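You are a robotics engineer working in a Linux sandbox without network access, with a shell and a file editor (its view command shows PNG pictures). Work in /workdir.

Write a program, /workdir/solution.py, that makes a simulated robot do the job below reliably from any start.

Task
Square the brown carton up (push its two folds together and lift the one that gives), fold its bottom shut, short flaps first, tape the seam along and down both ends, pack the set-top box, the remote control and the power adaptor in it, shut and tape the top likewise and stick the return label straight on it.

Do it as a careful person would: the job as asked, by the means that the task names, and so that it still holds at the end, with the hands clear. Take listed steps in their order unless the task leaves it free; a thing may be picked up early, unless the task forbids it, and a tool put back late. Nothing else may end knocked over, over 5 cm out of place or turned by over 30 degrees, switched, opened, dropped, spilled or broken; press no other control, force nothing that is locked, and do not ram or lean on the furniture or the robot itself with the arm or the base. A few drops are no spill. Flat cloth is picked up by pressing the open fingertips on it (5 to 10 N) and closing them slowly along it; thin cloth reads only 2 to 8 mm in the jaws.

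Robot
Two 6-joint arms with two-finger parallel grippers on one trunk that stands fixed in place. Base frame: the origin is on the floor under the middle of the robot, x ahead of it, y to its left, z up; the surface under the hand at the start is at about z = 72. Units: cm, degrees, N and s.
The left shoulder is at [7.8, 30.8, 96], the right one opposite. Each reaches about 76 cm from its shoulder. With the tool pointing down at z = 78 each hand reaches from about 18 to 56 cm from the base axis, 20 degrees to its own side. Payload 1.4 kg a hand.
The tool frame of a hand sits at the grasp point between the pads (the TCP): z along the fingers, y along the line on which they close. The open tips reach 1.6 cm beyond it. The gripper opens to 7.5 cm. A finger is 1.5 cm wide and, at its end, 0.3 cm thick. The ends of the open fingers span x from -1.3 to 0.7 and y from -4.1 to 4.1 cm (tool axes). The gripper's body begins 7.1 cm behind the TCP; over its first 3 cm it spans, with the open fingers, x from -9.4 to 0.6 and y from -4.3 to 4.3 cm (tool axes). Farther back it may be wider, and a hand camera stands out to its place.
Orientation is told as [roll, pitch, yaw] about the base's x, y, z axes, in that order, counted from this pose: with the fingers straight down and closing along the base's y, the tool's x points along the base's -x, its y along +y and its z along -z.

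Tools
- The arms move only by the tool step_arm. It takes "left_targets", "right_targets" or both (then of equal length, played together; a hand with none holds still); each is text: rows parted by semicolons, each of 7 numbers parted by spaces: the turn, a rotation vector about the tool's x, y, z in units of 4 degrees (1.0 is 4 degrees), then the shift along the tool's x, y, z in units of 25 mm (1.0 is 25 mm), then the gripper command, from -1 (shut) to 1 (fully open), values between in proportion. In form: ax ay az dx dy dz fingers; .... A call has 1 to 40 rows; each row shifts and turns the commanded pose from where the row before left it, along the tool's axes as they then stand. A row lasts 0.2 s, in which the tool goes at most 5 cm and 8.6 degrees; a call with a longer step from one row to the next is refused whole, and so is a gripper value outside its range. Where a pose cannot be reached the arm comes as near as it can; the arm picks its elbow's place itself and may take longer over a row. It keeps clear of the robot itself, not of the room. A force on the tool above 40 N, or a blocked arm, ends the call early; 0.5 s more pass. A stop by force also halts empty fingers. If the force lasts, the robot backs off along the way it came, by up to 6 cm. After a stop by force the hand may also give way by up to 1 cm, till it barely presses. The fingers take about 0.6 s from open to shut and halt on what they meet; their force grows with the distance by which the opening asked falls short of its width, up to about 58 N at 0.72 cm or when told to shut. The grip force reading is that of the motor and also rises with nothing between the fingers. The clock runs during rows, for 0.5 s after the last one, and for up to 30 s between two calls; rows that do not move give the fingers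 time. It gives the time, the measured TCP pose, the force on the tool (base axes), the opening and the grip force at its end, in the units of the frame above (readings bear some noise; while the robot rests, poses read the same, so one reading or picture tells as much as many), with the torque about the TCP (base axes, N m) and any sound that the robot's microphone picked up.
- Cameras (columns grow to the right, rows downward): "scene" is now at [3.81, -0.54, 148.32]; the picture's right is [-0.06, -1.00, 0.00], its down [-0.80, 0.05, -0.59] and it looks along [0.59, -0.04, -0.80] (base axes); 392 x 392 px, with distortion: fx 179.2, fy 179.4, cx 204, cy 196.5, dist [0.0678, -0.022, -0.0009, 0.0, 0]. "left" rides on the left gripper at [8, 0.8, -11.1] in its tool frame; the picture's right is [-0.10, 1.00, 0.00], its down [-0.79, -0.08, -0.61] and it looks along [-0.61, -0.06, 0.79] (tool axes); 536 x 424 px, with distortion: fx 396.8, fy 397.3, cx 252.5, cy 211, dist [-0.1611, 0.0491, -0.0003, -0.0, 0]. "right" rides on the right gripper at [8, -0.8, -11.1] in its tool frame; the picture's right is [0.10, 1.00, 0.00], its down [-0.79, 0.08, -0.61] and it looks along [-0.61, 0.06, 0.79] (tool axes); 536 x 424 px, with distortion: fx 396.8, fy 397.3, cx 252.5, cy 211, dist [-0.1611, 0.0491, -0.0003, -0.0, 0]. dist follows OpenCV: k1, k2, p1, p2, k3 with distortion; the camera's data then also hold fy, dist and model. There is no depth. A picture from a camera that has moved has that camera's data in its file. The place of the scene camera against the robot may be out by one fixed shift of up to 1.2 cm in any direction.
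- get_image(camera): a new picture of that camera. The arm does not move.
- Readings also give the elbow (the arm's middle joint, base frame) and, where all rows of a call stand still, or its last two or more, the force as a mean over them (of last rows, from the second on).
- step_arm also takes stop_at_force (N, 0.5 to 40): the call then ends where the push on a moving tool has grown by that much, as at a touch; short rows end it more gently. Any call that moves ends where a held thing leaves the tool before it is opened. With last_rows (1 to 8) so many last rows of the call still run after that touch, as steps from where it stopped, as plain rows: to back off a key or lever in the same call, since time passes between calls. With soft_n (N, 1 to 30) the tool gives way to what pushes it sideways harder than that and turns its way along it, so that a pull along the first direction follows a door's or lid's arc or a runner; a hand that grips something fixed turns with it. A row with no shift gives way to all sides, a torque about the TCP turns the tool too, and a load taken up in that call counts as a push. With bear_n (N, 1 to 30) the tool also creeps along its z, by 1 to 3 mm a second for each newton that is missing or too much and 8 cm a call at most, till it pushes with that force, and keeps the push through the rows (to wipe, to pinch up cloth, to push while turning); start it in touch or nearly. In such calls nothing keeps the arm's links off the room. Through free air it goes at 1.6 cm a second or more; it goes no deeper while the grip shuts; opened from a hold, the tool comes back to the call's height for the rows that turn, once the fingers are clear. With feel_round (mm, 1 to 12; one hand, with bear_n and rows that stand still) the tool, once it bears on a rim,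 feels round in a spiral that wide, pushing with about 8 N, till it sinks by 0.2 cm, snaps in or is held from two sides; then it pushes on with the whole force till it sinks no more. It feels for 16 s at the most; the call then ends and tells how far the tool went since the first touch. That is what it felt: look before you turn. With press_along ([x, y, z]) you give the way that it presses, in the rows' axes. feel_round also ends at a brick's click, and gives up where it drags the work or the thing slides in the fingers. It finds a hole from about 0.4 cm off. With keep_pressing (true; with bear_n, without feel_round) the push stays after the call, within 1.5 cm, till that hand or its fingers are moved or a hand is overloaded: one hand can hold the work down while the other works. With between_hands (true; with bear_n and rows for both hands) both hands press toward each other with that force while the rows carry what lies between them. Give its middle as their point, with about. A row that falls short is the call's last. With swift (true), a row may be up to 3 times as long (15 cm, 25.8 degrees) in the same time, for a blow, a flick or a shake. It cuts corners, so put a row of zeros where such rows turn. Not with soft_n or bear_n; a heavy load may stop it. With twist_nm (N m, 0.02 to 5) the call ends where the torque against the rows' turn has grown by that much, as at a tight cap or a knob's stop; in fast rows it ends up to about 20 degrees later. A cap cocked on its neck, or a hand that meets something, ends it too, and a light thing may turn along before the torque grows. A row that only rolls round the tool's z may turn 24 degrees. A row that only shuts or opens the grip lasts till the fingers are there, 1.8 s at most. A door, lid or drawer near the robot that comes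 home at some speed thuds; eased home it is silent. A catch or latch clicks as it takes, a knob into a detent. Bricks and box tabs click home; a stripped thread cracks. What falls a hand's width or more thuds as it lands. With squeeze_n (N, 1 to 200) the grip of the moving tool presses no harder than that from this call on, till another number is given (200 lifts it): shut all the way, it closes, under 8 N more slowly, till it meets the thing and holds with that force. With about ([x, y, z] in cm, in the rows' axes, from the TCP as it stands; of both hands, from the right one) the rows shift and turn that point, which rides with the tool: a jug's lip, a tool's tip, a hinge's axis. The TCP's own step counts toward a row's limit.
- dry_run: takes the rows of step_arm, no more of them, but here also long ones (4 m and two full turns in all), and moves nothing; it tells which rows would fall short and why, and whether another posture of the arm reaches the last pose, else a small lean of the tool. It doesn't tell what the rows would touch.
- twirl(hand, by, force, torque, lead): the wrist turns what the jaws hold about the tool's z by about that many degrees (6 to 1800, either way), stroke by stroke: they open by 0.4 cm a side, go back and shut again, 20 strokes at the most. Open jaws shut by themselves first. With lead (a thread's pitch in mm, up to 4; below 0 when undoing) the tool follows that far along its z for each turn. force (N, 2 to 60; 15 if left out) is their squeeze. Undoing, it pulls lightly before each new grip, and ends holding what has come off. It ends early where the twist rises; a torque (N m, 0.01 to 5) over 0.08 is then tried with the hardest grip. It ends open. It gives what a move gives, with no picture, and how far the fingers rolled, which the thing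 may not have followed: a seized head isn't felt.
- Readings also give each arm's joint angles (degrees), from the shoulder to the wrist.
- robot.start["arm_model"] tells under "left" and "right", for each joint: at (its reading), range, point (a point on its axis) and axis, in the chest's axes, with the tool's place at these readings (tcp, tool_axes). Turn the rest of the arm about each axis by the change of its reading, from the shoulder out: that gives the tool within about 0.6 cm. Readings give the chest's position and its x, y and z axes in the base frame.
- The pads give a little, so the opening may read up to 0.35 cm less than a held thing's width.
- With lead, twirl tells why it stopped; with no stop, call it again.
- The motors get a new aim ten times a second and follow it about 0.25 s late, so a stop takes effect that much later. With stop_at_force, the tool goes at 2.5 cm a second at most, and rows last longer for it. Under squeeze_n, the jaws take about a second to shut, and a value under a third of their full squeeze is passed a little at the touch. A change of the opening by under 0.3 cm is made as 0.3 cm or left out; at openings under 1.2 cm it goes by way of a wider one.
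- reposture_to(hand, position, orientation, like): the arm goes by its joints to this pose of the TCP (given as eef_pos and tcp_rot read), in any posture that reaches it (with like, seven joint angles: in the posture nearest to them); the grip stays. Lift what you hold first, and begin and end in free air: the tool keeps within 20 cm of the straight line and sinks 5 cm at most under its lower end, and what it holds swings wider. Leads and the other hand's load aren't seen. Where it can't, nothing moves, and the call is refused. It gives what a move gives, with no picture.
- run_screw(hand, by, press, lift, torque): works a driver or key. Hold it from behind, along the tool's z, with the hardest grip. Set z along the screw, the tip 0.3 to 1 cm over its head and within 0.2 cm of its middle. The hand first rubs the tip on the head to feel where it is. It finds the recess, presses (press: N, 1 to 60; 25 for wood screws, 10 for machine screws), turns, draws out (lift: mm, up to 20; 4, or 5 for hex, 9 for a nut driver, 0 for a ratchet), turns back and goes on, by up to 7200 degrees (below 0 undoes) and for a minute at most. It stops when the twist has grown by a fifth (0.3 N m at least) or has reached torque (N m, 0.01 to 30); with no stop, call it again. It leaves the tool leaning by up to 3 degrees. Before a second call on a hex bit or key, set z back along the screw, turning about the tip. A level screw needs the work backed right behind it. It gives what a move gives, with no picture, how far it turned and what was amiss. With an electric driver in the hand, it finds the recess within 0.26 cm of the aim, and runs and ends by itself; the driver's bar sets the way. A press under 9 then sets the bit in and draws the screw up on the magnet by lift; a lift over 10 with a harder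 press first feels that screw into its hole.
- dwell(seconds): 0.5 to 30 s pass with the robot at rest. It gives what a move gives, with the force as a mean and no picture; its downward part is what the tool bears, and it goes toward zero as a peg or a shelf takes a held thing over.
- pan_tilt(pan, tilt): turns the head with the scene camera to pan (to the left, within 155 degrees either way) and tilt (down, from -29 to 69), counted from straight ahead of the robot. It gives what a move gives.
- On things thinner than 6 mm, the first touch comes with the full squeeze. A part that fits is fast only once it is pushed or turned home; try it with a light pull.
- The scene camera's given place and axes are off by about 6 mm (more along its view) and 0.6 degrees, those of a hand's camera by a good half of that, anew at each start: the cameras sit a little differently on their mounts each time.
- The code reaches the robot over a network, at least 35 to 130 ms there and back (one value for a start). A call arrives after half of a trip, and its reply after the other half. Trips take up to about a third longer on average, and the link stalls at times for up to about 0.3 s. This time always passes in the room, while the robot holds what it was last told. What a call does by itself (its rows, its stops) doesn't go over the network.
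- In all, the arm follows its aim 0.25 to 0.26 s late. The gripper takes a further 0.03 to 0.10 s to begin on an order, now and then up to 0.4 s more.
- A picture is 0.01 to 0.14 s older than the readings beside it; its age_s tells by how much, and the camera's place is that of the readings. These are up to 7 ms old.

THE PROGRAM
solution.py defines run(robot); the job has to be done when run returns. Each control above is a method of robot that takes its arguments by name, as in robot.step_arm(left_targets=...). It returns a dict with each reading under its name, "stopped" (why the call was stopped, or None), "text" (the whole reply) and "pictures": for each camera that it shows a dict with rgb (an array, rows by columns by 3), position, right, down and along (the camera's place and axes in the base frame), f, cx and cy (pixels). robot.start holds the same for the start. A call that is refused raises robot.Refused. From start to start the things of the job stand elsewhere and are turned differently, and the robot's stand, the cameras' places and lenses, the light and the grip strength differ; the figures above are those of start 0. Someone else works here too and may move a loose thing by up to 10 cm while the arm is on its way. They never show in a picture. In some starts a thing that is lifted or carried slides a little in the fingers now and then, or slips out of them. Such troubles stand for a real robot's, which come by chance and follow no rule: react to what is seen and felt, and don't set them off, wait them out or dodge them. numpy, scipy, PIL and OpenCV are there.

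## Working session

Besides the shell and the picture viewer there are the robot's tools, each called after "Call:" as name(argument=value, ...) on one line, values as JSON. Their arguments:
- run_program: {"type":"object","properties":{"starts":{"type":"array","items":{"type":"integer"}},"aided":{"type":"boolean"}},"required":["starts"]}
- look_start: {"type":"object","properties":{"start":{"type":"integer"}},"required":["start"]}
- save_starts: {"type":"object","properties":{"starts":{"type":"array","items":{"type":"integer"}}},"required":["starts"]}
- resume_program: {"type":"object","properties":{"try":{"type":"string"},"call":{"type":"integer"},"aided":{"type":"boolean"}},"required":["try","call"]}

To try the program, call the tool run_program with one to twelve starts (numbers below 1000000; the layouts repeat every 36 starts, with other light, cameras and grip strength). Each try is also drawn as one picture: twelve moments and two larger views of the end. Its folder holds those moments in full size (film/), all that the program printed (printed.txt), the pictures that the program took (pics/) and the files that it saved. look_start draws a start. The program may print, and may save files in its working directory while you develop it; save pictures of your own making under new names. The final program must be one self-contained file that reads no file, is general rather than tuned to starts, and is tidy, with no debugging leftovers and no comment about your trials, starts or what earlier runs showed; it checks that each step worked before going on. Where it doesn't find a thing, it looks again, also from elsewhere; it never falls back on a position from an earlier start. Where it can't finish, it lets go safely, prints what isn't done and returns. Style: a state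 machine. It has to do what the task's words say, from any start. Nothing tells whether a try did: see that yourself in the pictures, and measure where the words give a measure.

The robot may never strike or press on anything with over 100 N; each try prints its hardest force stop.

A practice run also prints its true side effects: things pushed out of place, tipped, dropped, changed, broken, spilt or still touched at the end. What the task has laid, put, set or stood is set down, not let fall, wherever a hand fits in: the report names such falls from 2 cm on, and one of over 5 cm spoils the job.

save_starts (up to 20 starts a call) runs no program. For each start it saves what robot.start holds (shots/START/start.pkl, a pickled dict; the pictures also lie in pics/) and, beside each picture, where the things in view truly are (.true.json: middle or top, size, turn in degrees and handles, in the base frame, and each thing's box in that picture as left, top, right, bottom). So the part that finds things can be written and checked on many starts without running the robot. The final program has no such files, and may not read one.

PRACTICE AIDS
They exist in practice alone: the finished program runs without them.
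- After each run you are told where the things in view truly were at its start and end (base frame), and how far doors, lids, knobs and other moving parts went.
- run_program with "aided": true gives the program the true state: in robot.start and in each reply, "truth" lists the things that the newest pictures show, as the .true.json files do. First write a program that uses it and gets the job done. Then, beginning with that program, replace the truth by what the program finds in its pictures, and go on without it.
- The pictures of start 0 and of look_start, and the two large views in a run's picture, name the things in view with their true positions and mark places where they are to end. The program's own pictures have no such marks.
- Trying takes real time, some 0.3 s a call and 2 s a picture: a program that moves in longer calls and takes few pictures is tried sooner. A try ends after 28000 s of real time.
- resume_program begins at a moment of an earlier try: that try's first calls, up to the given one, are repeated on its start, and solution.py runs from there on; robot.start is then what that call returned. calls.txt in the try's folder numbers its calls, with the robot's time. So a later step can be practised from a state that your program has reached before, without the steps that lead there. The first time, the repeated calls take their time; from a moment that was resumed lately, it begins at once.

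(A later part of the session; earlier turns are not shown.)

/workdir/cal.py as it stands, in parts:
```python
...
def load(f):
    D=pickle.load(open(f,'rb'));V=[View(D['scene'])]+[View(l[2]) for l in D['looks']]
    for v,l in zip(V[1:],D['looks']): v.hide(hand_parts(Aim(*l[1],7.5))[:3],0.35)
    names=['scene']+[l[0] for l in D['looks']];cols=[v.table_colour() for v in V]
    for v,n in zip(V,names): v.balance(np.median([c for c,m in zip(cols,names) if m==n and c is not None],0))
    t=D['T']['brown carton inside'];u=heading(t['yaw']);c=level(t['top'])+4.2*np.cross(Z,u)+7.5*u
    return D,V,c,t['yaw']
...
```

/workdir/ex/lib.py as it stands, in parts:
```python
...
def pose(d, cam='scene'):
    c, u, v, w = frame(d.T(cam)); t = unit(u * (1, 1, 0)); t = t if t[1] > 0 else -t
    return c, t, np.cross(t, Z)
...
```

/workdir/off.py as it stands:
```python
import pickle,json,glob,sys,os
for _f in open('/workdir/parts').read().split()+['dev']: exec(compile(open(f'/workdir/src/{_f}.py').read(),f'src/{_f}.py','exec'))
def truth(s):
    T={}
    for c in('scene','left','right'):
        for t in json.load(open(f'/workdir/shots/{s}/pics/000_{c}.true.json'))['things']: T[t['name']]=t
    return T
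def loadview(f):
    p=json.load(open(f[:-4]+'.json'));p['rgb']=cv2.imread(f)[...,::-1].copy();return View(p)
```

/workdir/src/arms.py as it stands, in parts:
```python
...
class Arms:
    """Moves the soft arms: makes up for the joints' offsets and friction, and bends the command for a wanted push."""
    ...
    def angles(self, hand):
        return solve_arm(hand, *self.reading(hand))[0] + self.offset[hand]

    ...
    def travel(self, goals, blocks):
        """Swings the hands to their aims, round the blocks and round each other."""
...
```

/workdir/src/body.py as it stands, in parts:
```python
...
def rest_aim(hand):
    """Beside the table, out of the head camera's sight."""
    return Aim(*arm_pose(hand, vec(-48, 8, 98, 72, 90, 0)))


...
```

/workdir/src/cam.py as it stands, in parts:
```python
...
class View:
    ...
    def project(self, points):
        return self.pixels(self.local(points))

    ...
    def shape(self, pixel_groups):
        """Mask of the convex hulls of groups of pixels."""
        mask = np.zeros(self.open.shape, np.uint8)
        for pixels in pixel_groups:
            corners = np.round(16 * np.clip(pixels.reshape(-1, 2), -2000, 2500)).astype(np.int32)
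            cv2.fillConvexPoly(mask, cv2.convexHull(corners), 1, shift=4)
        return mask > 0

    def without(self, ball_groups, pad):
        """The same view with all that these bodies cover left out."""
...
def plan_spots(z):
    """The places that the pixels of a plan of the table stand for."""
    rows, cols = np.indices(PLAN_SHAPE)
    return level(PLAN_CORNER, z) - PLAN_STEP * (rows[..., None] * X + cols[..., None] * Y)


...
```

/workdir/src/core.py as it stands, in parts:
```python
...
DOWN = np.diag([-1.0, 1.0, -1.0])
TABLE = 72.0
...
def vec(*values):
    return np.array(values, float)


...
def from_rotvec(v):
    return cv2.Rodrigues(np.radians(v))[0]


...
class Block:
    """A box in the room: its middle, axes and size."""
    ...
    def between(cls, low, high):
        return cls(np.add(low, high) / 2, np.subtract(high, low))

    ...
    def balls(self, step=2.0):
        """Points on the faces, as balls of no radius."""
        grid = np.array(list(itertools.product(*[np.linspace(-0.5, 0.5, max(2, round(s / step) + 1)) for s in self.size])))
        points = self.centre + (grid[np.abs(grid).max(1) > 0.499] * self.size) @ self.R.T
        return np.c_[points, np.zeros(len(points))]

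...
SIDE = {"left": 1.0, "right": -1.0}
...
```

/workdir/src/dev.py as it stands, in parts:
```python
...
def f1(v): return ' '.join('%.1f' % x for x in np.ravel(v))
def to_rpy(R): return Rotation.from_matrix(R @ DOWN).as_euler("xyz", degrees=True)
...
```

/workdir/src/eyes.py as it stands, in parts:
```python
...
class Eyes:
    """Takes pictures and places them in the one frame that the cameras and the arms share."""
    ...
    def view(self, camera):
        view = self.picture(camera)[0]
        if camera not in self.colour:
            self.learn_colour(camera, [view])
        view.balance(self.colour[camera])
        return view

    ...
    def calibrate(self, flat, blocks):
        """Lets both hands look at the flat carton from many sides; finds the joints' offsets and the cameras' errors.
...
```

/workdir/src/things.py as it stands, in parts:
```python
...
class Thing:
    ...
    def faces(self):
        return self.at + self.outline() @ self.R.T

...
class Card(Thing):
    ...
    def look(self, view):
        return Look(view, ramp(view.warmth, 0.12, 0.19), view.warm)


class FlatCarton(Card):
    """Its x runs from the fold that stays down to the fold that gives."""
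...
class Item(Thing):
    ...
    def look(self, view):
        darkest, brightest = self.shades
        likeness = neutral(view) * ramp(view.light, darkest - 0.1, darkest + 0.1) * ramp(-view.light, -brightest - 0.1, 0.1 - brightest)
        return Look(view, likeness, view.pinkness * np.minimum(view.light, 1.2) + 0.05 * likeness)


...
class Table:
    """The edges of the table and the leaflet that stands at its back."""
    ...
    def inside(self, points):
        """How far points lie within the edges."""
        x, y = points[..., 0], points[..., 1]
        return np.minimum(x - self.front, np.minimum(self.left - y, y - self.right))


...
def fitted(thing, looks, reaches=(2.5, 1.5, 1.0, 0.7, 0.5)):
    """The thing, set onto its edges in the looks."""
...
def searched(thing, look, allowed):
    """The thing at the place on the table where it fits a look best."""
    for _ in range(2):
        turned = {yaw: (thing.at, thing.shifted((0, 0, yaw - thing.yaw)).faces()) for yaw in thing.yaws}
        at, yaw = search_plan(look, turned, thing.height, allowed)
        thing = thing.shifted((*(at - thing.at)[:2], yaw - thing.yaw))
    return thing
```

Call:
run_program(starts=[0,3,7,16,20,24,27,32], aided=true)

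```text
start 0: the program ran to its end; ended at 80 s after 50 calls; force stops 0; side effects: none; picture: runs/040_start0/film.png
truly, at the start (base frame, cm): brown carton middle [39.0, -19.2, 72.2], turned -83.0 degrees; set-top box middle [38.2, 1.4, 73.4], turned -180.0 degrees; brown carton inside top [34.8, -19.7, 79.8], turned -83.0 degrees; remote control middle [46.2, 11.0, 73.0], turned 36.0 degrees; power adaptor middle [52.3, -1.2, 73.5], turned 46.0 degrees; return label middle [67.7, 4.7, 79.5], turned -96.0 degrees; brown carton left bottom flap middle [30.4, -16.7, 72.8], turned to 0.0 degrees (shut 90.0, open 0.0); brown carton left wall middle [38.6, -15.8, 72.8], turned to 2.0 degrees (shut 90.0, open 0.0); brown carton front bottom flap middle [30.4, -20.2, 72.2], turned to 0.0 degrees (shut 90.0, open 0.0); brown carton left top flap middle [46.8, -14.8, 72.8], turned to 0.0 degrees (shut 90.0, open 0.0); brown carton back bottom flap middle [32.1, -35.1, 73.1], turned to 0.0 degrees (shut 90.0, open 0.0); brown carton front top flap middle [47.6, -18.3, 72.2], turned to 0.0 degrees (shut 90.0, open 0.0); brown carton back wall middle [40.7, -34.1, 73.1], turned to 178.0 degrees (shut 90.0, open 0.0); brown carton back top flap middle [49.3, -33.2, 73.1], turned to 0.0 degrees (shut 90.0, open 0.0); blue tape gun middle [52.7, -55.8, 74.9], turned 0.0 degrees
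truly, at the end (base frame, cm): set-top box middle [38.2, 1.4, 73.4], turned -180.0 degrees; brown carton inside top [34.8, -19.7, 79.8], turned -83.0 degrees; remote control middle [46.2, 11.0, 73.0], turned 36.0 degrees; power adaptor middle [52.3, -1.2, 73.5], turned 46.0 degrees; return label middle [67.7, 4.7, 79.5], turned -96.0 degrees; blue tape gun middle [52.7, -55.8, 74.9], turned 0.0 degrees; label feeder middle [71.0, 4.3, 75.7], turned -96.0 degrees; brown carton right top flap middle [49.3, -36.7, 72.4], turned to -0.0 degrees (shut 90.0, open 0.0); brown carton right wall middle [41.1, -37.6, 72.4], turned to 2.0 degrees (shut 90.0, open 0.0); brown carton back top flap middle [49.3, -33.2, 73.1], turned to 0.0 degrees (shut 90.0, open 0.0); brown carton back wall middle [40.7, -34.1, 73.1], turned to 178.0 degrees (shut 90.0, open 0.0); brown carton back bottom flap middle [32.1, -35.1, 73.1], turned to 0.0 degrees (shut 90.0, open 0.0); brown carton left top flap middle [46.8, -14.8, 72.8], turned to 0.0 degrees (shut 90.0, open 0.0); brown carton left wall middle [38.6, -15.8, 72.8], turned to 2.0 degrees (shut 90.0, open 0.0); carton leaflet middle [83.4, -35.1, 85.3], turned -91.0 degrees; brown carton left bottom flap middle [30.4, -16.7, 72.8], turned to 0.0 degrees (shut 90.0, open 0.0)
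truly, parts that move: brown carton left bottom flap turns from 90 (shut) to 0 (open) degrees: 0 at the start, 0 to 0 on the way, 0 at the end; brown carton left wall turns from 90 (shut) to 0 (open) degrees: 2 at the start, 2 to 2 on the way, 2 at the end; brown carton front bottom flap turns from 90 (shut) to 0 (open) degrees: 0 at the start, 0 to 0 on the way, 0 at the end; brown carton left top flap turns from 90 (shut) to 0 (open) degrees: 0 at the start, 0 to 0 on the way, 0 at the end; brown carton back bottom flap turns from 90 (shut) to 0 (open) degrees: 0 at the start, 0 to 0 on the way, 0 at the end; brown carton front top flap turns from 90 (shut) to 0 (open) degrees: 0 at the start, 0 to 0 on the way, 0 at the end; brown carton back wall turns from 90 (shut) to 0 (open) degrees: 178 at the start, 178 to 178 on the way, 178 at the end; brown carton back top flap turns from 90 (shut) to 0 (open) degrees: 0 at the start, 0 to 0 on the way, 0 at the end
L 0.1 0.1 1.1 -0.3 -2.4 3.4 R -1.4 -1.0 1.7 2.8 2.4 -2.5

start 3: the program ran to its end; ended at 81 s after 50 calls; force stops 0; side effects: none; picture: runs/040_start3/film.png
truly, at the start (base frame, cm): brown carton middle [49.0, -8.7, 72.2], turned -90.0 degrees; set-top box middle [41.5, 9.3, 73.4], turned -4.0 degrees; brown carton inside top [44.8, -8.7, 79.8], turned -90.0 degrees; remote control middle [44.9, 19.2, 73.0], turned -18.0 degrees; power adaptor middle [53.1, 9.0, 73.5], turned -86.0 degrees; return label middle [63.8, 12.8, 79.5], turned -90.0 degrees; brown carton left bottom flap middle [40.8, -5.2, 72.8], turned to 0.0 degrees (shut 90.0, open 0.0); brown carton front bottom flap middle [40.4, -8.7, 72.2], turned to 0.0 degrees (shut 90.0, open 0.0); brown carton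 back bottom flap middle [40.4, -23.7, 73.1], turned to 0.0 degrees (shut 90.0, open 0.0); brown carton left wall middle [49.0, -5.2, 72.8], turned to 2.0 degrees (shut 90.0, open 0.0); brown carton back wall middle [49.0, -23.7, 73.1], turned to 178.0 degrees (shut 90.0, open 0.0); brown carton left top flap middle [57.2, -5.2, 72.8], turned to 0.0 degrees (shut 90.0, open 0.0); brown carton front top flap middle [57.6, -8.7, 72.2], turned to 0.0 degrees (shut 90.0, open 0.0); brown carton back top flap middle [57.6, -23.7, 73.1], turned to 0.0 degrees (shut 90.0, open 0.0)
truly, at the end (base frame, cm): set-top box middle [41.5, 9.3, 73.4], turned -4.0 degrees; brown carton inside top [44.8, -8.7, 79.8], turned -90.0 degrees; remote control middle [44.9, 19.2, 73.0], turned -18.0 degrees; power adaptor middle [53.1, 9.0, 73.5], turned -86.0 degrees; return label middle [63.8, 12.8, 79.5], turned -90.0 degrees; label feeder middle [67.1, 12.8, 75.7], turned -90.0 degrees; blue tape gun middle [53.4, -46.8, 74.9], turned 10.0 degrees; brown carton left top flap middle [57.2, -5.2, 72.8], turned to 0.0 degrees (shut 90.0, open 0.0); brown carton left wall middle [49.0, -5.2, 72.8], turned to 2.0 degrees (shut 90.0, open 0.0); brown carton right wall middle [49.0, -27.2, 72.4], turned to 2.0 degrees (shut 90.0, open 0.0); brown carton right bottom flap middle [40.8, -27.2, 72.4], turned to -0.0 degrees (shut 90.0, open 0.0); brown carton left bottom flap middle [40.8, -5.2, 72.8], turned to 0.0 degrees (shut 90.0, open 0.0); brown carton right top flap middle [57.2, -27.2, 72.4], turned to -0.0 degrees (shut 90.0, open 0.0); brown carton back wall middle [49.0, -23.7, 73.1], turned to 178.0 degrees (shut 90.0, open 0.0); brown carton back bottom flap middle [40.4, -23.7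, 73.1], turned to 0.0 degrees (shut 90.0, open 0.0); brown carton front bottom flap middle [40.4, -8.7, 72.2], turned to 0.0 degrees (shut 90.0, open 0.0)
truly, parts that move: brown carton left bottom flap turns from 90 (shut) to 0 (open) degrees: 0 at the start, 0 to 0 on the way, 0 at the end; brown carton front bottom flap turns from 90 (shut) to 0 (open) degrees: 0 at the start, 0 to 0 on the way, 0 at the end; brown carton back bottom flap turns from 90 (shut) to 0 (open) degrees: 0 at the start, 0 to 0 on the way, 0 at the end; brown carton left wall turns from 90 (shut) to 0 (open) degrees: 2 at the start, 2 to 2 on the way, 2 at the end; brown carton back wall turns from 90 (shut) to 0 (open) degrees: 178 at the start, 178 to 178 on the way, 178 at the end; brown carton left top flap turns from 90 (shut) to 0 (open) degrees: 0 at the start, 0 to 0 on the way, 0 at the end; brown carton front top flap turns from 90 (shut) to 0 (open) degrees: 0 at the start, 0 to 0 on the way, 0 at the end; brown carton back top flap turns from 90 (shut) to 0 (open) degrees: 0 at the start, 0 to 0 on the way, 0 at the end
L -1.0 0.5 -0.1 1.1 -1.0 0.4 R -0.8 -0.2 0.2 -0.3 -2.0 -3.7

start 7: the program crashed; ended at 57 s after 39 calls; force stops 0; side effects: none; picture: runs/040_start7/film.png
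truly, at the start (base frame, cm): brown carton middle [48.5, -9.6, 72.2], turned -100.0 degrees; set-top box middle [45.8, 9.5, 73.4], turned 164.0 degrees; brown carton inside top [44.4, -8.9, 79.8], turned -100.0 degrees; remote control middle [60.8, 17.8, 73.0], turned 33.0 degrees; power adaptor middle [64.4, 5.8, 73.5], turned 103.0 degrees; return label middle [73.9, 13.3, 79.5], turned -89.0 degrees; brown carton front bottom flap middle [40.0, -8.2, 72.2], turned to 0.0 degrees (shut 90.0, open 0.0); brown carton back bottom flap middle [37.5, -22.9, 73.1], turned to 0.0 degrees (shut 90.0, open 0.0); brown carton left bottom flap middle [41.0, -4.8, 72.8], turned to 0.0 degrees (shut 90.0, open 0.0); brown carton back wall middle [46.0, -24.4, 73.1], turned to 178.0 degrees (shut 90.0, open 0.0); brown carton left wall middle [49.1, -6.2, 72.8], turned to 2.0 degrees (shut 90.0, open 0.0); brown carton front top flap middle [57.0, -11.1, 72.2], turned to 0.0 degrees (shut 90.0, open 0.0); brown carton back top flap middle [54.5, -25.9, 73.1], turned to 0.0 degrees (shut 90.0, open 0.0); brown carton left top flap middle [57.2, -7.6, 72.8], turned to 0.0 degrees (shut 90.0, open 0.0); blue tape gun middle [58.7, -42.3, 74.9], turned 8.0 degrees
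truly, at the end (base frame, cm): set-top box middle [45.8, 9.5, 73.4], turned 164.0 degrees; brown carton inside top [44.4, -8.9, 79.8], turned -100.0 degrees; remote control middle [60.8, 17.8, 73.0], turned 33.0 degrees; power adaptor middle [64.4, 5.8, 73.5], turned 103.0 degrees; return label middle [73.9, 13.3, 79.5], turned -89.0 degrees; brown carton right bottom flap middle [37.3, -26.5, 72.4], turned to -0.0 degrees (shut 90.0, open 0.0); brown carton back bottom flap middle [37.5, -22.9, 73.1], turned to 0.0 degrees (shut 90.0, open 0.0); brown carton right wall middle [45.4, -27.9, 72.4], turned to 2.0 degrees (shut 90.0, open 0.0); brown carton back wall middle [46.0, -24.4, 73.1], turned to 178.0 degrees (shut 90.0, open 0.0); brown carton right top flap middle [53.5, -29.2, 72.4], turned to -0.0 degrees (shut 90.0, open 0.0); blue tape gun middle [58.7, -42.3, 74.9], turned 8.0 degrees
truly, parts that move: brown carton front bottom flap turns from 90 (shut) to 0 (open) degrees: 0 at the start, 0 to 0 on the way, 0 at the end; brown carton back bottom flap turns from 90 (shut) to 0 (open) degrees: 0 at the start, 0 to 0 on the way, 0 at the end; brown carton left bottom flap turns from 90 (shut) to 0 (open) degrees: 0 at the start, 0 to 0 on the way, 0 at the end; brown carton back wall turns from 90 (shut) to 0 (open) degrees: 178 at the start, 178 to 178 on the way, 178 at the end; brown carton left wall turns from 90 (shut) to 0 (open) degrees: 2 at the start, 2 to 2 on the way, 2 at the end; brown carton front top flap turns from 90 (shut) to 0 (open) degrees: 0 at the start, 0 to 0 on the way, 0 at the end; brown carton back top flap turns from 90 (shut) to 0 (open) degrees: 0 at the start, 0 to 0 on the way, 0 at the end; brown carton left top flap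 turns from 90 (shut) to 0 (open) degrees: 0 at the start, 0 to 0 on the way, 0 at the end
Traceback (most recent call last):
  File "solution.py", line 1037, in run
    flat = E.calibrate(flat, B); out = {'T': T, 'flat': (flat.at, flat.yaw), 'scene': E.view('scene').__dict__, 'looks': {}}
                                                         ^^^^^^^
AttributeError: 'NoneType' object has no attribute 'at'

start 16: the program ran to its end; ended at 84 s after 50 calls; force stops 0; side effects: none; picture: runs/040_start16/film.png
truly, at the start (base frame, cm): brown carton middle [44.7, -26.7, 72.2], turned 1.0 degrees; set-top box middle [35.2, -2.7, 73.4], turned 25.0 degrees; brown carton inside top [44.7, -30.9, 79.8], turned 1.0 degrees; remote control middle [35.8, 10.9, 73.0], turned 17.0 degrees; power adaptor middle [53.5, -8.4, 73.5], turned -162.0 degrees; return label middle [52.4, 8.6, 79.5], turned -90.0 degrees; brown carton left bottom flap middle [41.2, -35.0, 72.8], turned to 0.0 degrees (shut 90.0, open 0.0); brown carton left wall middle [41.2, -26.7, 72.8], turned to 2.0 degrees (shut 90.0, open 0.0); brown carton front bottom flap middle [44.8, -35.3, 72.2], turned to 0.0 degrees (shut 90.0, open 0.0); brown carton left top flap middle [41.1, -18.5, 72.8], turned to 0.0 degrees (shut 90.0, open 0.0); brown carton front top flap middle [44.6, -18.1, 72.2], turned to 0.0 degrees (shut 90.0, open 0.0); brown carton back bottom flap middle [59.7, -35.2, 73.1], turned to 0.0 degrees (shut 90.0, open 0.0); brown carton back wall middle [59.7, -26.6, 73.1], turned to 178.0 degrees (shut 90.0, open 0.0); blue tape gun middle [52.7, -53.0, 74.9], turned 19.0 degrees; brown carton back top flap middle [59.6, -17.9, 73.1], turned to 0.0 degrees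 (shut 90.0, open 0.0)
truly, at the end (base frame, cm): brown carton middle [44.7, -26.7, 72.2], turned 1.0 degrees; set-top box middle [35.2, -2.7, 73.4], turned 25.0 degrees; brown carton inside top [44.7, -30.9, 79.8], turned 1.0 degrees; remote control middle [35.8, 10.9, 73.0], turned 17.0 degrees; power adaptor middle [53.5, -8.4, 73.5], turned -162.0 degrees; return label middle [52.4, 8.6, 79.5], turned -90.0 degrees; label feeder middle [55.7, 8.6, 75.7], turned -90.0 degrees; blue tape gun middle [52.7, -53.0, 74.9], turned 19.0 degrees; brown carton front bottom flap middle [44.8, -35.3, 72.2], turned to 0.0 degrees (shut 90.0, open 0.0); brown carton left bottom flap middle [41.2, -35.0, 72.8], turned to 0.0 degrees (shut 90.0, open 0.0); brown carton back bottom flap middle [59.7, -35.2, 73.1], turned to 0.0 degrees (shut 90.0, open 0.0); brown carton right bottom flap middle [63.2, -34.8, 72.4], turned to -0.0 degrees (shut 90.0, open 0.0); brown carton front top flap middle [44.6, -18.1, 72.2], turned to 0.0 degrees (shut 90.0, open 0.0); brown carton left top flap middle [41.1, -18.5, 72.8], turned to 0.0 degrees (shut 90.0, open 0.0); brown carton left wall middle [41.2, -26.7, 72.8], turned to 2.0 degrees (shut 90.0, open 0.0); brown carton back top flap middle [59.6, -17.9, 73.1], turned to 0.0 degrees (shut 90.0, open 0.0)
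truly, parts that move: brown carton left bottom flap turns from 90 (shut) to 0 (open) degrees: 0 at the start, 0 to 0 on the way, 0 at the end; brown carton left wall turns from 90 (shut) to 0 (open) degrees: 2 at the start, 2 to 2 on the way, 2 at the end; brown carton front bottom flap turns from 90 (shut) to 0 (open) degrees: 0 at the start, 0 to 0 on the way, 0 at the end; brown carton left top flap turns from 90 (shut) to 0 (open) degrees: 0 at the start, 0 to 0 on the way, 0 at the end; brown carton front top flap turns from 90 (shut) to 0 (open) degrees: 0 at the start, 0 to 0 on the way, 0 at the end; brown carton back bottom flap turns from 90 (shut) to 0 (open) degrees: 0 at the start, 0 to 0 on the way, 0 at the end; brown carton back wall turns from 90 (shut) to 0 (open) degrees: 178 at the start, 178 to 178 on the way, 178 at the end; brown carton back top flap turns from 90 (shut) to 0 (open) degrees: 0 at the start, 0 to 0 on the way, 0 at the end
L 0.4 0.8 -0.7 -2.6 -0.8 -0.8 R -1.2 -0.2 -0.4 -1.4 -0.1 3.0

start 20: the program ran to its end; ended at 79 s after 50 calls; force stops 0; side effects: none; picture: runs/040_start20/film.png
truly, at the start (base frame, cm): brown carton middle [54.0, -18.7, 72.2], turned -90.0 degrees; set-top box middle [46.5, -0.7, 73.4], turned -4.0 degrees; brown carton inside top [49.8, -18.7, 79.8], turned -90.0 degrees; remote control middle [54.5, 8.3, 73.0], turned 3.0 degrees; power adaptor middle [55.8, -2.2, 73.5], turned -91.0 degrees; return label middle [68.8, 2.8, 79.5], turned -90.0 degrees; brown carton front bottom flap middle [45.4, -18.7, 72.2], turned to 0.0 degrees (shut 90.0, open 0.0); brown carton left bottom flap middle [45.8, -15.2, 72.8], turned to 0.0 degrees (shut 90.0, open 0.0); brown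 carton back bottom flap middle [45.4, -33.7, 73.1], turned to 0.0 degrees (shut 90.0, open 0.0); brown carton left wall middle [54.0, -15.2, 72.8], turned to 2.0 degrees (shut 90.0, open 0.0); brown carton back wall middle [54.0, -33.7, 73.1], turned to 178.0 degrees (shut 90.0, open 0.0); brown carton left top flap middle [62.2, -15.2, 72.8], turned to 0.0 degrees (shut 90.0, open 0.0); brown carton front top flap middle [62.6, -18.7, 72.2], turned to 0.0 degrees (shut 90.0, open 0.0); brown carton back top flap middle [62.6, -33.7, 73.1], turned to 0.0 degrees (shut 90.0, open 0.0); blue tape gun middle [58.4, -56.8, 74.9], turned 10.0 degrees
truly, at the end (base frame, cm): set-top box middle [46.5, -0.7, 73.4], turned -4.0 degrees; brown carton inside top [49.8, -18.7, 79.8], turned -90.0 degrees; remote control middle [54.5, 8.3, 73.0], turned 3.0 degrees; power adaptor middle [55.8, -2.2, 73.5], turned -91.0 degrees; return label middle [68.8, 2.8, 79.5], turned -90.0 degrees; blue tape gun middle [58.4, -56.8, 74.9], turned 10.0 degrees; label feeder middle [72.1, 2.8, 75.7], turned -90.0 degrees; brown carton back wall middle [54.0, -33.7, 73.1], turned to 178.0 degrees (shut 90.0, open 0.0); brown carton back bottom flap middle [45.4, -33.7, 73.1], turned to 0.0 degrees (shut 90.0, open 0.0); brown carton back top flap middle [62.6, -33.7, 73.1], turned to 0.0 degrees (shut 90.0, open 0.0); brown carton left top flap middle [62.2, -15.2, 72.8], turned to 0.0 degrees (shut 90.0, open 0.0); brown carton left wall middle [54.0, -15.2, 72.8], turned to 2.0 degrees (shut 90.0, open 0.0); brown carton left bottom flap middle [45.8, -15.2, 72.8], turned to 0.0 degrees (shut 90.0, open 0.0); brown carton front top flap middle [62.6, -18.7, 72.2], turned to 0.0 degrees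 (shut 90.0, open 0.0); brown carton front bottom flap middle [45.4, -18.7, 72.2], turned to 0.0 degrees (shut 90.0, open 0.0)
truly, parts that move: brown carton front bottom flap turns from 90 (shut) to 0 (open) degrees: 0 at the start, 0 to 0 on the way, 0 at the end; brown carton left bottom flap turns from 90 (shut) to 0 (open) degrees: 0 at the start, 0 to 0 on the way, 0 at the end; brown carton back bottom flap turns from 90 (shut) to 0 (open) degrees: 0 at the start, 0 to 0 on the way, 0 at the end; brown carton left wall turns from 90 (shut) to 0 (open) degrees: 2 at the start, 2 to 2 on the way, 2 at the end; brown carton back wall turns from 90 (shut) to 0 (open) degrees: 178 at the start, 178 to 178 on the way, 178 at the end; brown carton left top flap turns from 90 (shut) to 0 (open) degrees: 0 at the start, 0 to 0 on the way, 0 at the end; brown carton front top flap turns from 90 (shut) to 0 (open) degrees: 0 at the start, 0 to 0 on the way, 0 at the end; brown carton back top flap turns from 90 (shut) to 0 (open) degrees: 0 at the start, 0 to 0 on the way, 0 at the end
L -1.7 0.5 0.1 1.9 0.3 -0.4 R 2.1 -0.4 0.2 -2.0 2.8 3.9

start 24: the program ran to its end; ended at 81 s after 50 calls; force stops 0; side effects: none; picture: runs/040_start24/film.png
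truly, at the start (base frame, cm): brown carton middle [49.0, -8.7, 72.2], turned -90.0 degrees; set-top box middle [36.3, 9.4, 73.4], turned 74.0 degrees; brown carton inside top [44.8, -8.7, 79.8], turned -90.0 degrees; remote control middle [53.2, 23.3, 73.0], turned 175.0 degrees; power adaptor middle [54.4, 12.1, 73.5], turned -7.0 degrees; return label middle [63.8, 12.8, 79.5], turned -90.0 degrees; brown carton back bottom flap middle [40.4, -23.7, 73.1], turned to 0.0 degrees (shut 90.0, open 0.0); brown carton front bottom flap middle [40.4, -8.7, 72.2], turned to 0.0 degrees (shut 90.0, open 0.0); brown carton left bottom flap middle [40.8, -5.2, 72.8], turned to 0.0 degrees (shut 90.0, open 0.0); brown carton back wall middle [49.0, -23.7, 73.1], turned to 178.0 degrees (shut 90.0, open 0.0); brown carton left wall middle [49.0, -5.2, 72.8], turned to 2.0 degrees (shut 90.0, open 0.0); brown carton back top flap middle [57.6, -23.7, 73.1], turned to 0.0 degrees (shut 90.0, open 0.0); brown carton front top flap middle [57.6, -8.7, 72.2], turned to 0.0 degrees (shut 90.0, open 0.0); brown carton left top flap middle [57.2, -5.2, 72.8], turned to 0.0 degrees (shut 90.0, open 0.0); blue tape gun middle [53.4, -46.8, 74.9], turned 10.0 degrees; label feeder middle [67.1, 12.8, 75.7], turned -90.0 degrees
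truly, at the end (base frame, cm): set-top box middle [36.3, 9.4, 73.4], turned 74.0 degrees; brown carton inside top [44.8, -8.7, 79.8], turned -90.0 degrees; remote control middle [53.2, 23.3, 73.0], turned 175.0 degrees; power adaptor middle [54.4, 12.1, 73.5], turned -7.0 degrees; return label middle [63.8, 12.8, 79.5], turned -90.0 degrees; label feeder middle [67.1, 12.8, 75.7], turned -90.0 degrees; blue tape gun middle [53.4, -46.8, 74.9], turned 10.0 degrees; brown carton left top flap middle [57.2, -5.2, 72.8], turned to 0.0 degrees (shut 90.0, open 0.0); brown carton left wall middle [49.0, -5.2, 72.8], turned to 2.0 degrees (shut 90.0, open 0.0); brown carton left bottom flap middle [40.8, -5.2, 72.8], turned to 0.0 degrees (shut 90.0, open 0.0); brown carton right bottom flap middle [40.8, -27.2, 72.4], turned to -0.0 degrees (shut 90.0, open 0.0); brown carton right wall middle [49.0, -27.2, 72.4], turned to 2.0 degrees (shut 90.0, open 0.0); brown carton front bottom flap middle [40.4, -8.7, 72.2], turned to 0.0 degrees (shut 90.0, open 0.0); brown carton right top flap middle [57.2, -27.2, 72.4], turned to -0.0 degrees (shut 90.0, open 0.0); brown carton back bottom flap middle [40.4, -23.7, 73.1], turned to 0.0 degrees (shut 90.0, open 0.0); brown carton back wall middle [49.0, -23.7, 73.1], turned to 178.0 degrees (shut 90.0, open 0.0)
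truly, parts that move: brown carton back bottom flap turns from 90 (shut) to 0 (open) degrees: 0 at the start, 0 to 0 on the way, 0 at the end; brown carton front bottom flap turns from 90 (shut) to 0 (open) degrees: 0 at the start, 0 to 0 on the way, 0 at the end; brown carton left bottom flap turns from 90 (shut) to 0 (open) degrees: 0 at the start, 0 to 0 on the way, 0 at the end; brown carton back wall turns from 90 (shut) to 0 (open) degrees: 178 at the start, 178 to 178 on the way, 178 at the end; brown carton left wall turns from 90 (shut) to 0 (open) degrees: 2 at the start, 2 to 2 on the way, 2 at the end; brown carton back top flap turns from 90 (shut) to 0 (open) degrees: 0 at the start, 0 to 0 on the way, 0 at the end; brown carton front top flap turns from 90 (shut) to 0 (open) degrees: 0 at the start, 0 to 0 on the way, 0 at the end; brown carton left top flap turns from 90 (shut) to 0 (open) degrees: 0 at the start, 0 to 0 on the way, 0 at the end
L -1.1 0.3 -0.2 -1.2 0.8 0.9 R 1.1 -0.0 -0.2 -4.1 -1.0 -2.5

start 27: the program crashed; ended at 72 s after 44 calls; force stops 0; side effects: none; picture: runs/040_start27/film.png
truly, at the start (base frame, cm): brown carton middle [45.9, -11.4, 72.2], turned -69.0 degrees; set-top box middle [45.2, 11.5, 73.4], turned -2.0 degrees; brown carton inside top [42.0, -12.9, 79.8], turned -69.0 degrees; remote control middle [54.1, 19.7, 73.0], turned 178.0 degrees; power adaptor middle [68.7, -9.1, 73.5], turned -105.0 degrees; return label middle [67.3, 15.1, 79.5], turned -87.0 degrees; brown carton left bottom flap middle [36.9, -11.1, 72.8], turned to 0.0 degrees (shut 90.0, open 0.0); brown carton front bottom flap middle [37.8, -14.5, 72.2], turned to 0.0 degrees (shut 90.0, open 0.0); brown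 carton left wall middle [44.6, -8.1, 72.8], turned to 2.0 degrees (shut 90.0, open 0.0); brown carton back bottom flap middle [43.2, -28.5, 73.1], turned to 0.0 degrees (shut 90.0, open 0.0); brown carton back wall middle [51.3, -25.4, 73.1], turned to 178.0 degrees (shut 90.0, open 0.0); brown carton left top flap middle [52.3, -5.2, 72.8], turned to 0.0 degrees (shut 90.0, open 0.0); brown carton front top flap middle [53.9, -8.3, 72.2], turned to 0.0 degrees (shut 90.0, open 0.0); brown carton back top flap middle [59.3, -22.3, 73.1], turned to 0.0 degrees (shut 90.0, open 0.0)
truly, at the end (base frame, cm): set-top box middle [45.2, 11.5, 73.4], turned -2.0 degrees; brown carton inside top [42.0, -12.9, 79.8], turned -69.0 degrees; remote control middle [54.1, 19.7, 73.0], turned 178.0 degrees; power adaptor middle [68.7, -9.1, 73.5], turned -105.0 degrees; return label middle [67.3, 15.1, 79.5], turned -87.0 degrees; brown carton left top flap middle [52.3, -5.2, 72.8], turned to 0.0 degrees (shut 90.0, open 0.0); brown carton left wall middle [44.6, -8.1, 72.8], turned to 2.0 degrees (shut 90.0, open 0.0); brown carton front top flap middle [53.9, -8.3, 72.2], turned to 0.0 degrees (shut 90.0, open 0.0); label feeder middle [70.6, 15.2, 75.7], turned -87.0 degrees; brown carton left bottom flap middle [36.9, -11.1, 72.8], turned to 0.0 degrees (shut 90.0, open 0.0); brown carton front bottom flap middle [37.8, -14.5, 72.2], turned to 0.0 degrees (shut 90.0, open 0.0); brown carton right bottom flap middle [44.9, -31.7, 72.4], turned to -0.0 degrees (shut 90.0, open 0.0); brown carton back top flap middle [59.3, -22.3, 73.1], turned to 0.0 degrees (shut 90.0, open 0.0); brown carton back bottom flap middle [43.2, -28.5, 73.1], turned to 0.0 degrees (shut 90.0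, open 0.0); brown carton back wall middle [51.3, -25.4, 73.1], turned to 178.0 degrees (shut 90.0, open 0.0); blue tape gun middle [57.3, -43.6, 74.9], turned 22.0 degrees
truly, parts that move: brown carton left bottom flap turns from 90 (shut) to 0 (open) degrees: 0 at the start, 0 to 0 on the way, 0 at the end; brown carton front bottom flap turns from 90 (shut) to 0 (open) degrees: 0 at the start, 0 to 0 on the way, 0 at the end; brown carton left wall turns from 90 (shut) to 0 (open) degrees: 2 at the start, 2 to 2 on the way, 2 at the end; brown carton back bottom flap turns from 90 (shut) to 0 (open) degrees: 0 at the start, 0 to 0 on the way, 0 at the end; brown carton back wall turns from 90 (shut) to 0 (open) degrees: 178 at the start, 178 to 178 on the way, 178 at the end; brown carton left top flap turns from 90 (shut) to 0 (open) degrees: 0 at the start, 0 to 0 on the way, 0 at the end; brown carton front top flap turns from 90 (shut) to 0 (open) degrees: 0 at the start, 0 to 0 on the way, 0 at the end; brown carton back top flap turns from 90 (shut) to 0 (open) degrees: 0 at the start, 0 to 0 on the way, 0 at the end
L -2.8 0.2 0.7 1.7 -0.9 -2.2 R 0.8 -0.2 -0.2 -3.2 -1.6 -2.5
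Traceback (most recent call last):
  File "solution.py", line 1040, in run
    a = E.lookouts(h, vec(*T[n]['centre']), B, 1, (22, 30), (45, 85))[0]; A.travel({h: a}, B); w = E.view(h)
        ~~~~~~~~~~^^^^^^^^^^^^^^^^^^^^^^^^^^^^^^^^^^^^^^^^^^^^^^^^^^^
  File "solution.py", line 948, in lookouts
    raise Trouble(f"the {hand} hand finds no place to look from")
<run_path>.Trouble: the left hand finds no place to look from

start 32: the program ran to its end; ended at 81 s after 50 calls; force stops 0; side effects: none; picture: runs/040_start32/film.png
truly, at the start (base frame, cm): brown carton middle [39.0, -3.7, 72.2], turned -90.0 degrees; set-top box middle [32.7, 22.2, 73.4], turned -95.0 degrees; brown carton inside top [34.8, -3.7, 79.8], turned -90.0 degrees; remote control middle [45.8, 23.9, 73.0], turned 103.0 degrees; power adaptor middle [55.3, 3.5, 73.5], turned 117.0 degrees; return label middle [53.8, 17.8, 79.5], turned -90.0 degrees; brown carton front bottom flap middle [30.4, -3.7, 72.2], turned to 0.0 degrees (shut 90.0, open 0.0); brown carton left bottom flap middle [30.8, -0.2, 72.8], turned to 0.0 degrees (shut 90.0, open 0.0); brown carton back bottom flap middle [30.4, -18.7, 73.1], turned to 0.0 degrees (shut 90.0, open 0.0); brown carton left wall middle [39.0, -0.2, 72.8], turned to 2.0 degrees (shut 90.0, open 0.0); brown carton back wall middle [39.0, -18.7, 73.1], turned to 178.0 degrees (shut 90.0, open 0.0); brown carton left top flap middle [47.2, -0.2, 72.8], turned to 0.0 degrees (shut 90.0, open 0.0); brown carton front top flap middle [47.6, -3.7, 72.2], turned to 0.0 degrees (shut 90.0, open 0.0); brown carton back top flap middle [47.6, -18.7, 73.1], turned to 0.0 degrees (shut 90.0, open 0.0); label feeder middle [57.1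, 17.8, 75.7], turned -90.0 degrees
truly, at the end (base frame, cm): set-top box middle [32.7, 22.2, 73.4], turned -95.0 degrees; brown carton inside top [34.8, -3.7, 79.8], turned -90.0 degrees; remote control middle [45.8, 23.9, 73.0], turned 103.0 degrees; power adaptor middle [55.3, 3.5, 73.5], turned 117.0 degrees; return label middle [53.8, 17.8, 79.5], turned -90.0 degrees; label feeder middle [57.1, 17.8, 75.7], turned -90.0 degrees; blue tape gun middle [43.4, -41.8, 74.9], turned 10.0 degrees; brown carton left top flap middle [47.2, -0.2, 72.8], turned to 0.0 degrees (shut 90.0, open 0.0); brown carton right wall middle [39.0, -22.2, 72.4], turned to 2.0 degrees (shut 90.0, open 0.0); brown carton right top flap middle [47.2, -22.2, 72.4], turned to -0.0 degrees (shut 90.0, open 0.0); brown carton left wall middle [39.0, -0.2, 72.8], turned to 2.0 degrees (shut 90.0, open 0.0); brown carton front top flap middle [47.6, -3.7, 72.2], turned to 0.0 degrees (shut 90.0, open 0.0); brown carton back wall middle [39.0, -18.7, 73.1], turned to 178.0 degrees (shut 90.0, open 0.0); brown carton back top flap middle [47.6, -18.7, 73.1], turned to 0.0 degrees (shut 90.0, open 0.0); brown carton right bottom flap middle [30.8, -22.2, 72.4], turned to -0.0 degrees (shut 90.0, open 0.0); brown carton back bottom flap middle [30.4, -18.7, 73.1], turned to 0.0 degrees (shut 90.0, open 0.0)
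truly, parts that move: brown carton front bottom flap turns from 90 (shut) to 0 (open) degrees: 0 at the start, 0 to 0 on the way, 0 at the end; brown carton left bottom flap turns from 90 (shut) to 0 (open) degrees: 0 at the start, 0 to 0 on the way, 0 at the end; brown carton back bottom flap turns from 90 (shut) to 0 (open) degrees: 0 at the start, 0 to 0 on the way, 0 at the end; brown carton left wall turns from 90 (shut) to 0 (open) degrees: 2 at the start, 2 to 2 on the way, 2 at the end; brown carton back wall turns from 90 (shut) to 0 (open) degrees: 178 at the start, 178 to 178 on the way, 178 at the end; brown carton left top flap turns from 90 (shut) to 0 (open) degrees: 0 at the start, 0 to 0 on the way, 0 at the end; brown carton front top flap turns from 90 (shut) to 0 (open) degrees: 0 at the start, 0 to 0 on the way, 0 at the end; brown carton back top flap turns from 90 (shut) to 0 (open) degrees: 0 at the start, 0 to 0 on the way, 0 at the end
L 1.1 -0.1 1.0 0.2 3.6 -1.2 R -0.7 -0.6 0.3 1.3 -0.4 1.5
```

```bash
cd /workdir && cat > fake.py <<'E'
from off import *
class Fake:
    """ideal arms; pictures replayed from a run folder"""
    class Refused(Exception): pass
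    def __init__(s, start, folder=None):
        s.start = pickle.load(open(f'/workdir/shots/{start}/start.pkl', 'rb')); s.r = dict(s.start); s.r['stopped'] = None; s.r['text'] = ''; s.t = 0
        s.pics = sorted(glob.glob(f'{folder}/pics/*.png'))[3:] if folder else []
        s.pose = {h: (vec(*s.r[h + '_eef_pos']), Rotation.from_euler('xyz', s.r[h + '_tcp_rot'], degrees=True).as_matrix() @ DOWN) for h in SIDE}; s.width = {h: 0 for h in SIDE}
    def step_arm(s, left_targets=None, right_targets=None, **k):
        for h, t in (('left', left_targets), ('right', right_targets)):
            if not t: continue
            p, R = s.pose[h]
            for row in t.split(';'):
                v = vec(*map(float, row.split())); p = p + R @ v[3:6] * 2.5; R = R @ from_rotvec(v[:3] * 4)
            s.pose[h] = p, R; s.r[h + '_eef_pos'] = list(p); s.r[h + '_tcp_rot'] = list(to_rpy(R)); s.r[h + '_opening'] = max(s.width[h], (v[6] + 1) * 3.75)
        s.t += 0.5 + 0.2 * len((left_targets or right_targets).split(';')); s.r['t'] = s.t
        return dict(s.r)
    def pan_tilt(s, **k): return dict(s.r)
    def dwell(s, seconds): s.t += seconds; return dict(s.r)
    def get_image(s, camera):
        f = s.pics.pop(0); assert camera in f, (camera, f)
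        p = json.load(open(f[:-4] + '.json')); p['rgb'] = cv2.imread(f)[..., ::-1].copy()
        return dict(s.r, pictures={camera: p})
def drawn(v, faces, scale=1.0, pts=None, flip=False):
    im = cv2.resize(np.clip(v.rgb[..., ::-1] * 150 * (.5 + .5 * v.open[..., None]), 0, 255).astype(np.uint8), None, fx=scale, fy=scale, interpolation=cv2.INTER_CUBIC if scale > 1 else cv2.INTER_AREA)
    for q in v.project(faces): cv2.polylines(im, [np.round(((np.clip(q, -2000, 2000) + .5) * scale - .5) * 16).astype(np.int32)], True, (0, 255, 255), 1, cv2.LINE_AA, 4)
    return im[::-1, ::-1].copy() if flip else im
def sheetpng(ims, cols, out='/workdir/v/a.png'):
    H = max(i.shape[0] for i in ims); W = max(i.shape[1] for i in ims); ims = [cv2.copyMakeBorder(i, 0, H - i.shape[0], 0, W - i.shape[1], 0) for i in ims]
    while len(ims) % cols: ims.append(ims[0] * 0)
    cv2.imwrite(out, np.vstack([np.hstack(ims[i:i + cols]) for i in range(0, len(ims), cols)]))
E
python - <<'E'
from fake import *
import off
robot=Fake(7,'runs/040_start7');A = Arms(robot); E = Eyes(A)
A.travel({h: rest_aim(h) for h in SIDE}, [Block.between((0, -99, 0), (200, 99, 82))])
v = E.view('scene'); tb = Table(v); B = [Block.between((0, -99, 0), (200, 99, 80)), tb.leaflet]
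flat = FlatCarton(); l = flat.look(v.without([tb.leaflet.balls(50)], 0)); flat = fitted(searched(flat, l, tb.inside(plan_spots(TABLE)) > 0), [l]);print(flat.at,flat.yaw,tb.front,tb.left,tb.right,E.colour)
old=off.fit_edges;L=[]
def spy(*a,**k):
    r=old(*a,**k);print(f1(r[0]),r[2]);L.append((a,r));return r
off.fit_edges=spy
print(E.calibrate(flat,B),E.colour)
looks=max((a[0] for a,r in L),key=len)
sheetpng([drawn(l.view,flat.faces(),.5) for l in looks],6)
E
```

```text
[ 38.46 -22.56   0.  ] -0.823816233135729 35.599999999999994 25.799999999999997 -46.4348 {'scene': array([146.25, 154.97, 123.56], dtype=float32)}
0.0 -0.5 0.2 [19]
0.0 0.1 -0.5 [23]
None {'scene': array([146.25, 154.97, 123.56], dtype=float32), 'left': array([135.02, 132.03, 100.22], dtype=float32), 'right': array([141.18, 116.05,  79.73], dtype=float32)}
```

View /workdir/v/a.png

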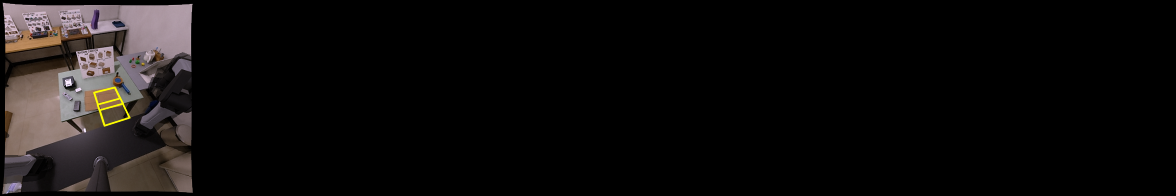

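```bash
cd /workdir && python - <<'E'
from fake import *
ims=[]
for s in (7,20):
    robot=Fake(s,f'runs/040_start{s}');A = Arms(robot); E = Eyes(A)
    A.travel({h: rest_aim(h) for h in SIDE}, [Block.between((0, -99, 0), (200, 99, 82))])
    v = E.view('scene'); tb = Table(v);print(A.angles('right'),tb.leaflet.centre,tb.leaflet.size)
    l=FlatCarton().look(v.without([tb.leaflet.balls(50)], 0))
    ims+=[drawn(l.view,np.zeros((0,4,3)),1.6),cv2.resize(np.dstack([(127+127*l.votes).astype(np.uint8)]*3),None,fx=1.6,fy=1.6)]
sheetpng(ims,2)
E
```

```text
[-48.25   7.3   98.5   72.45  90.45  -0.4 ] [115.35 -16.8   55.  ] [ 69.3  28.8 110. ]
[-48.25   7.3   98.5   72.45  90.45  -0.4 ] [115.75 -21.6   55.  ] [ 68.5  28.8 110. ]
```

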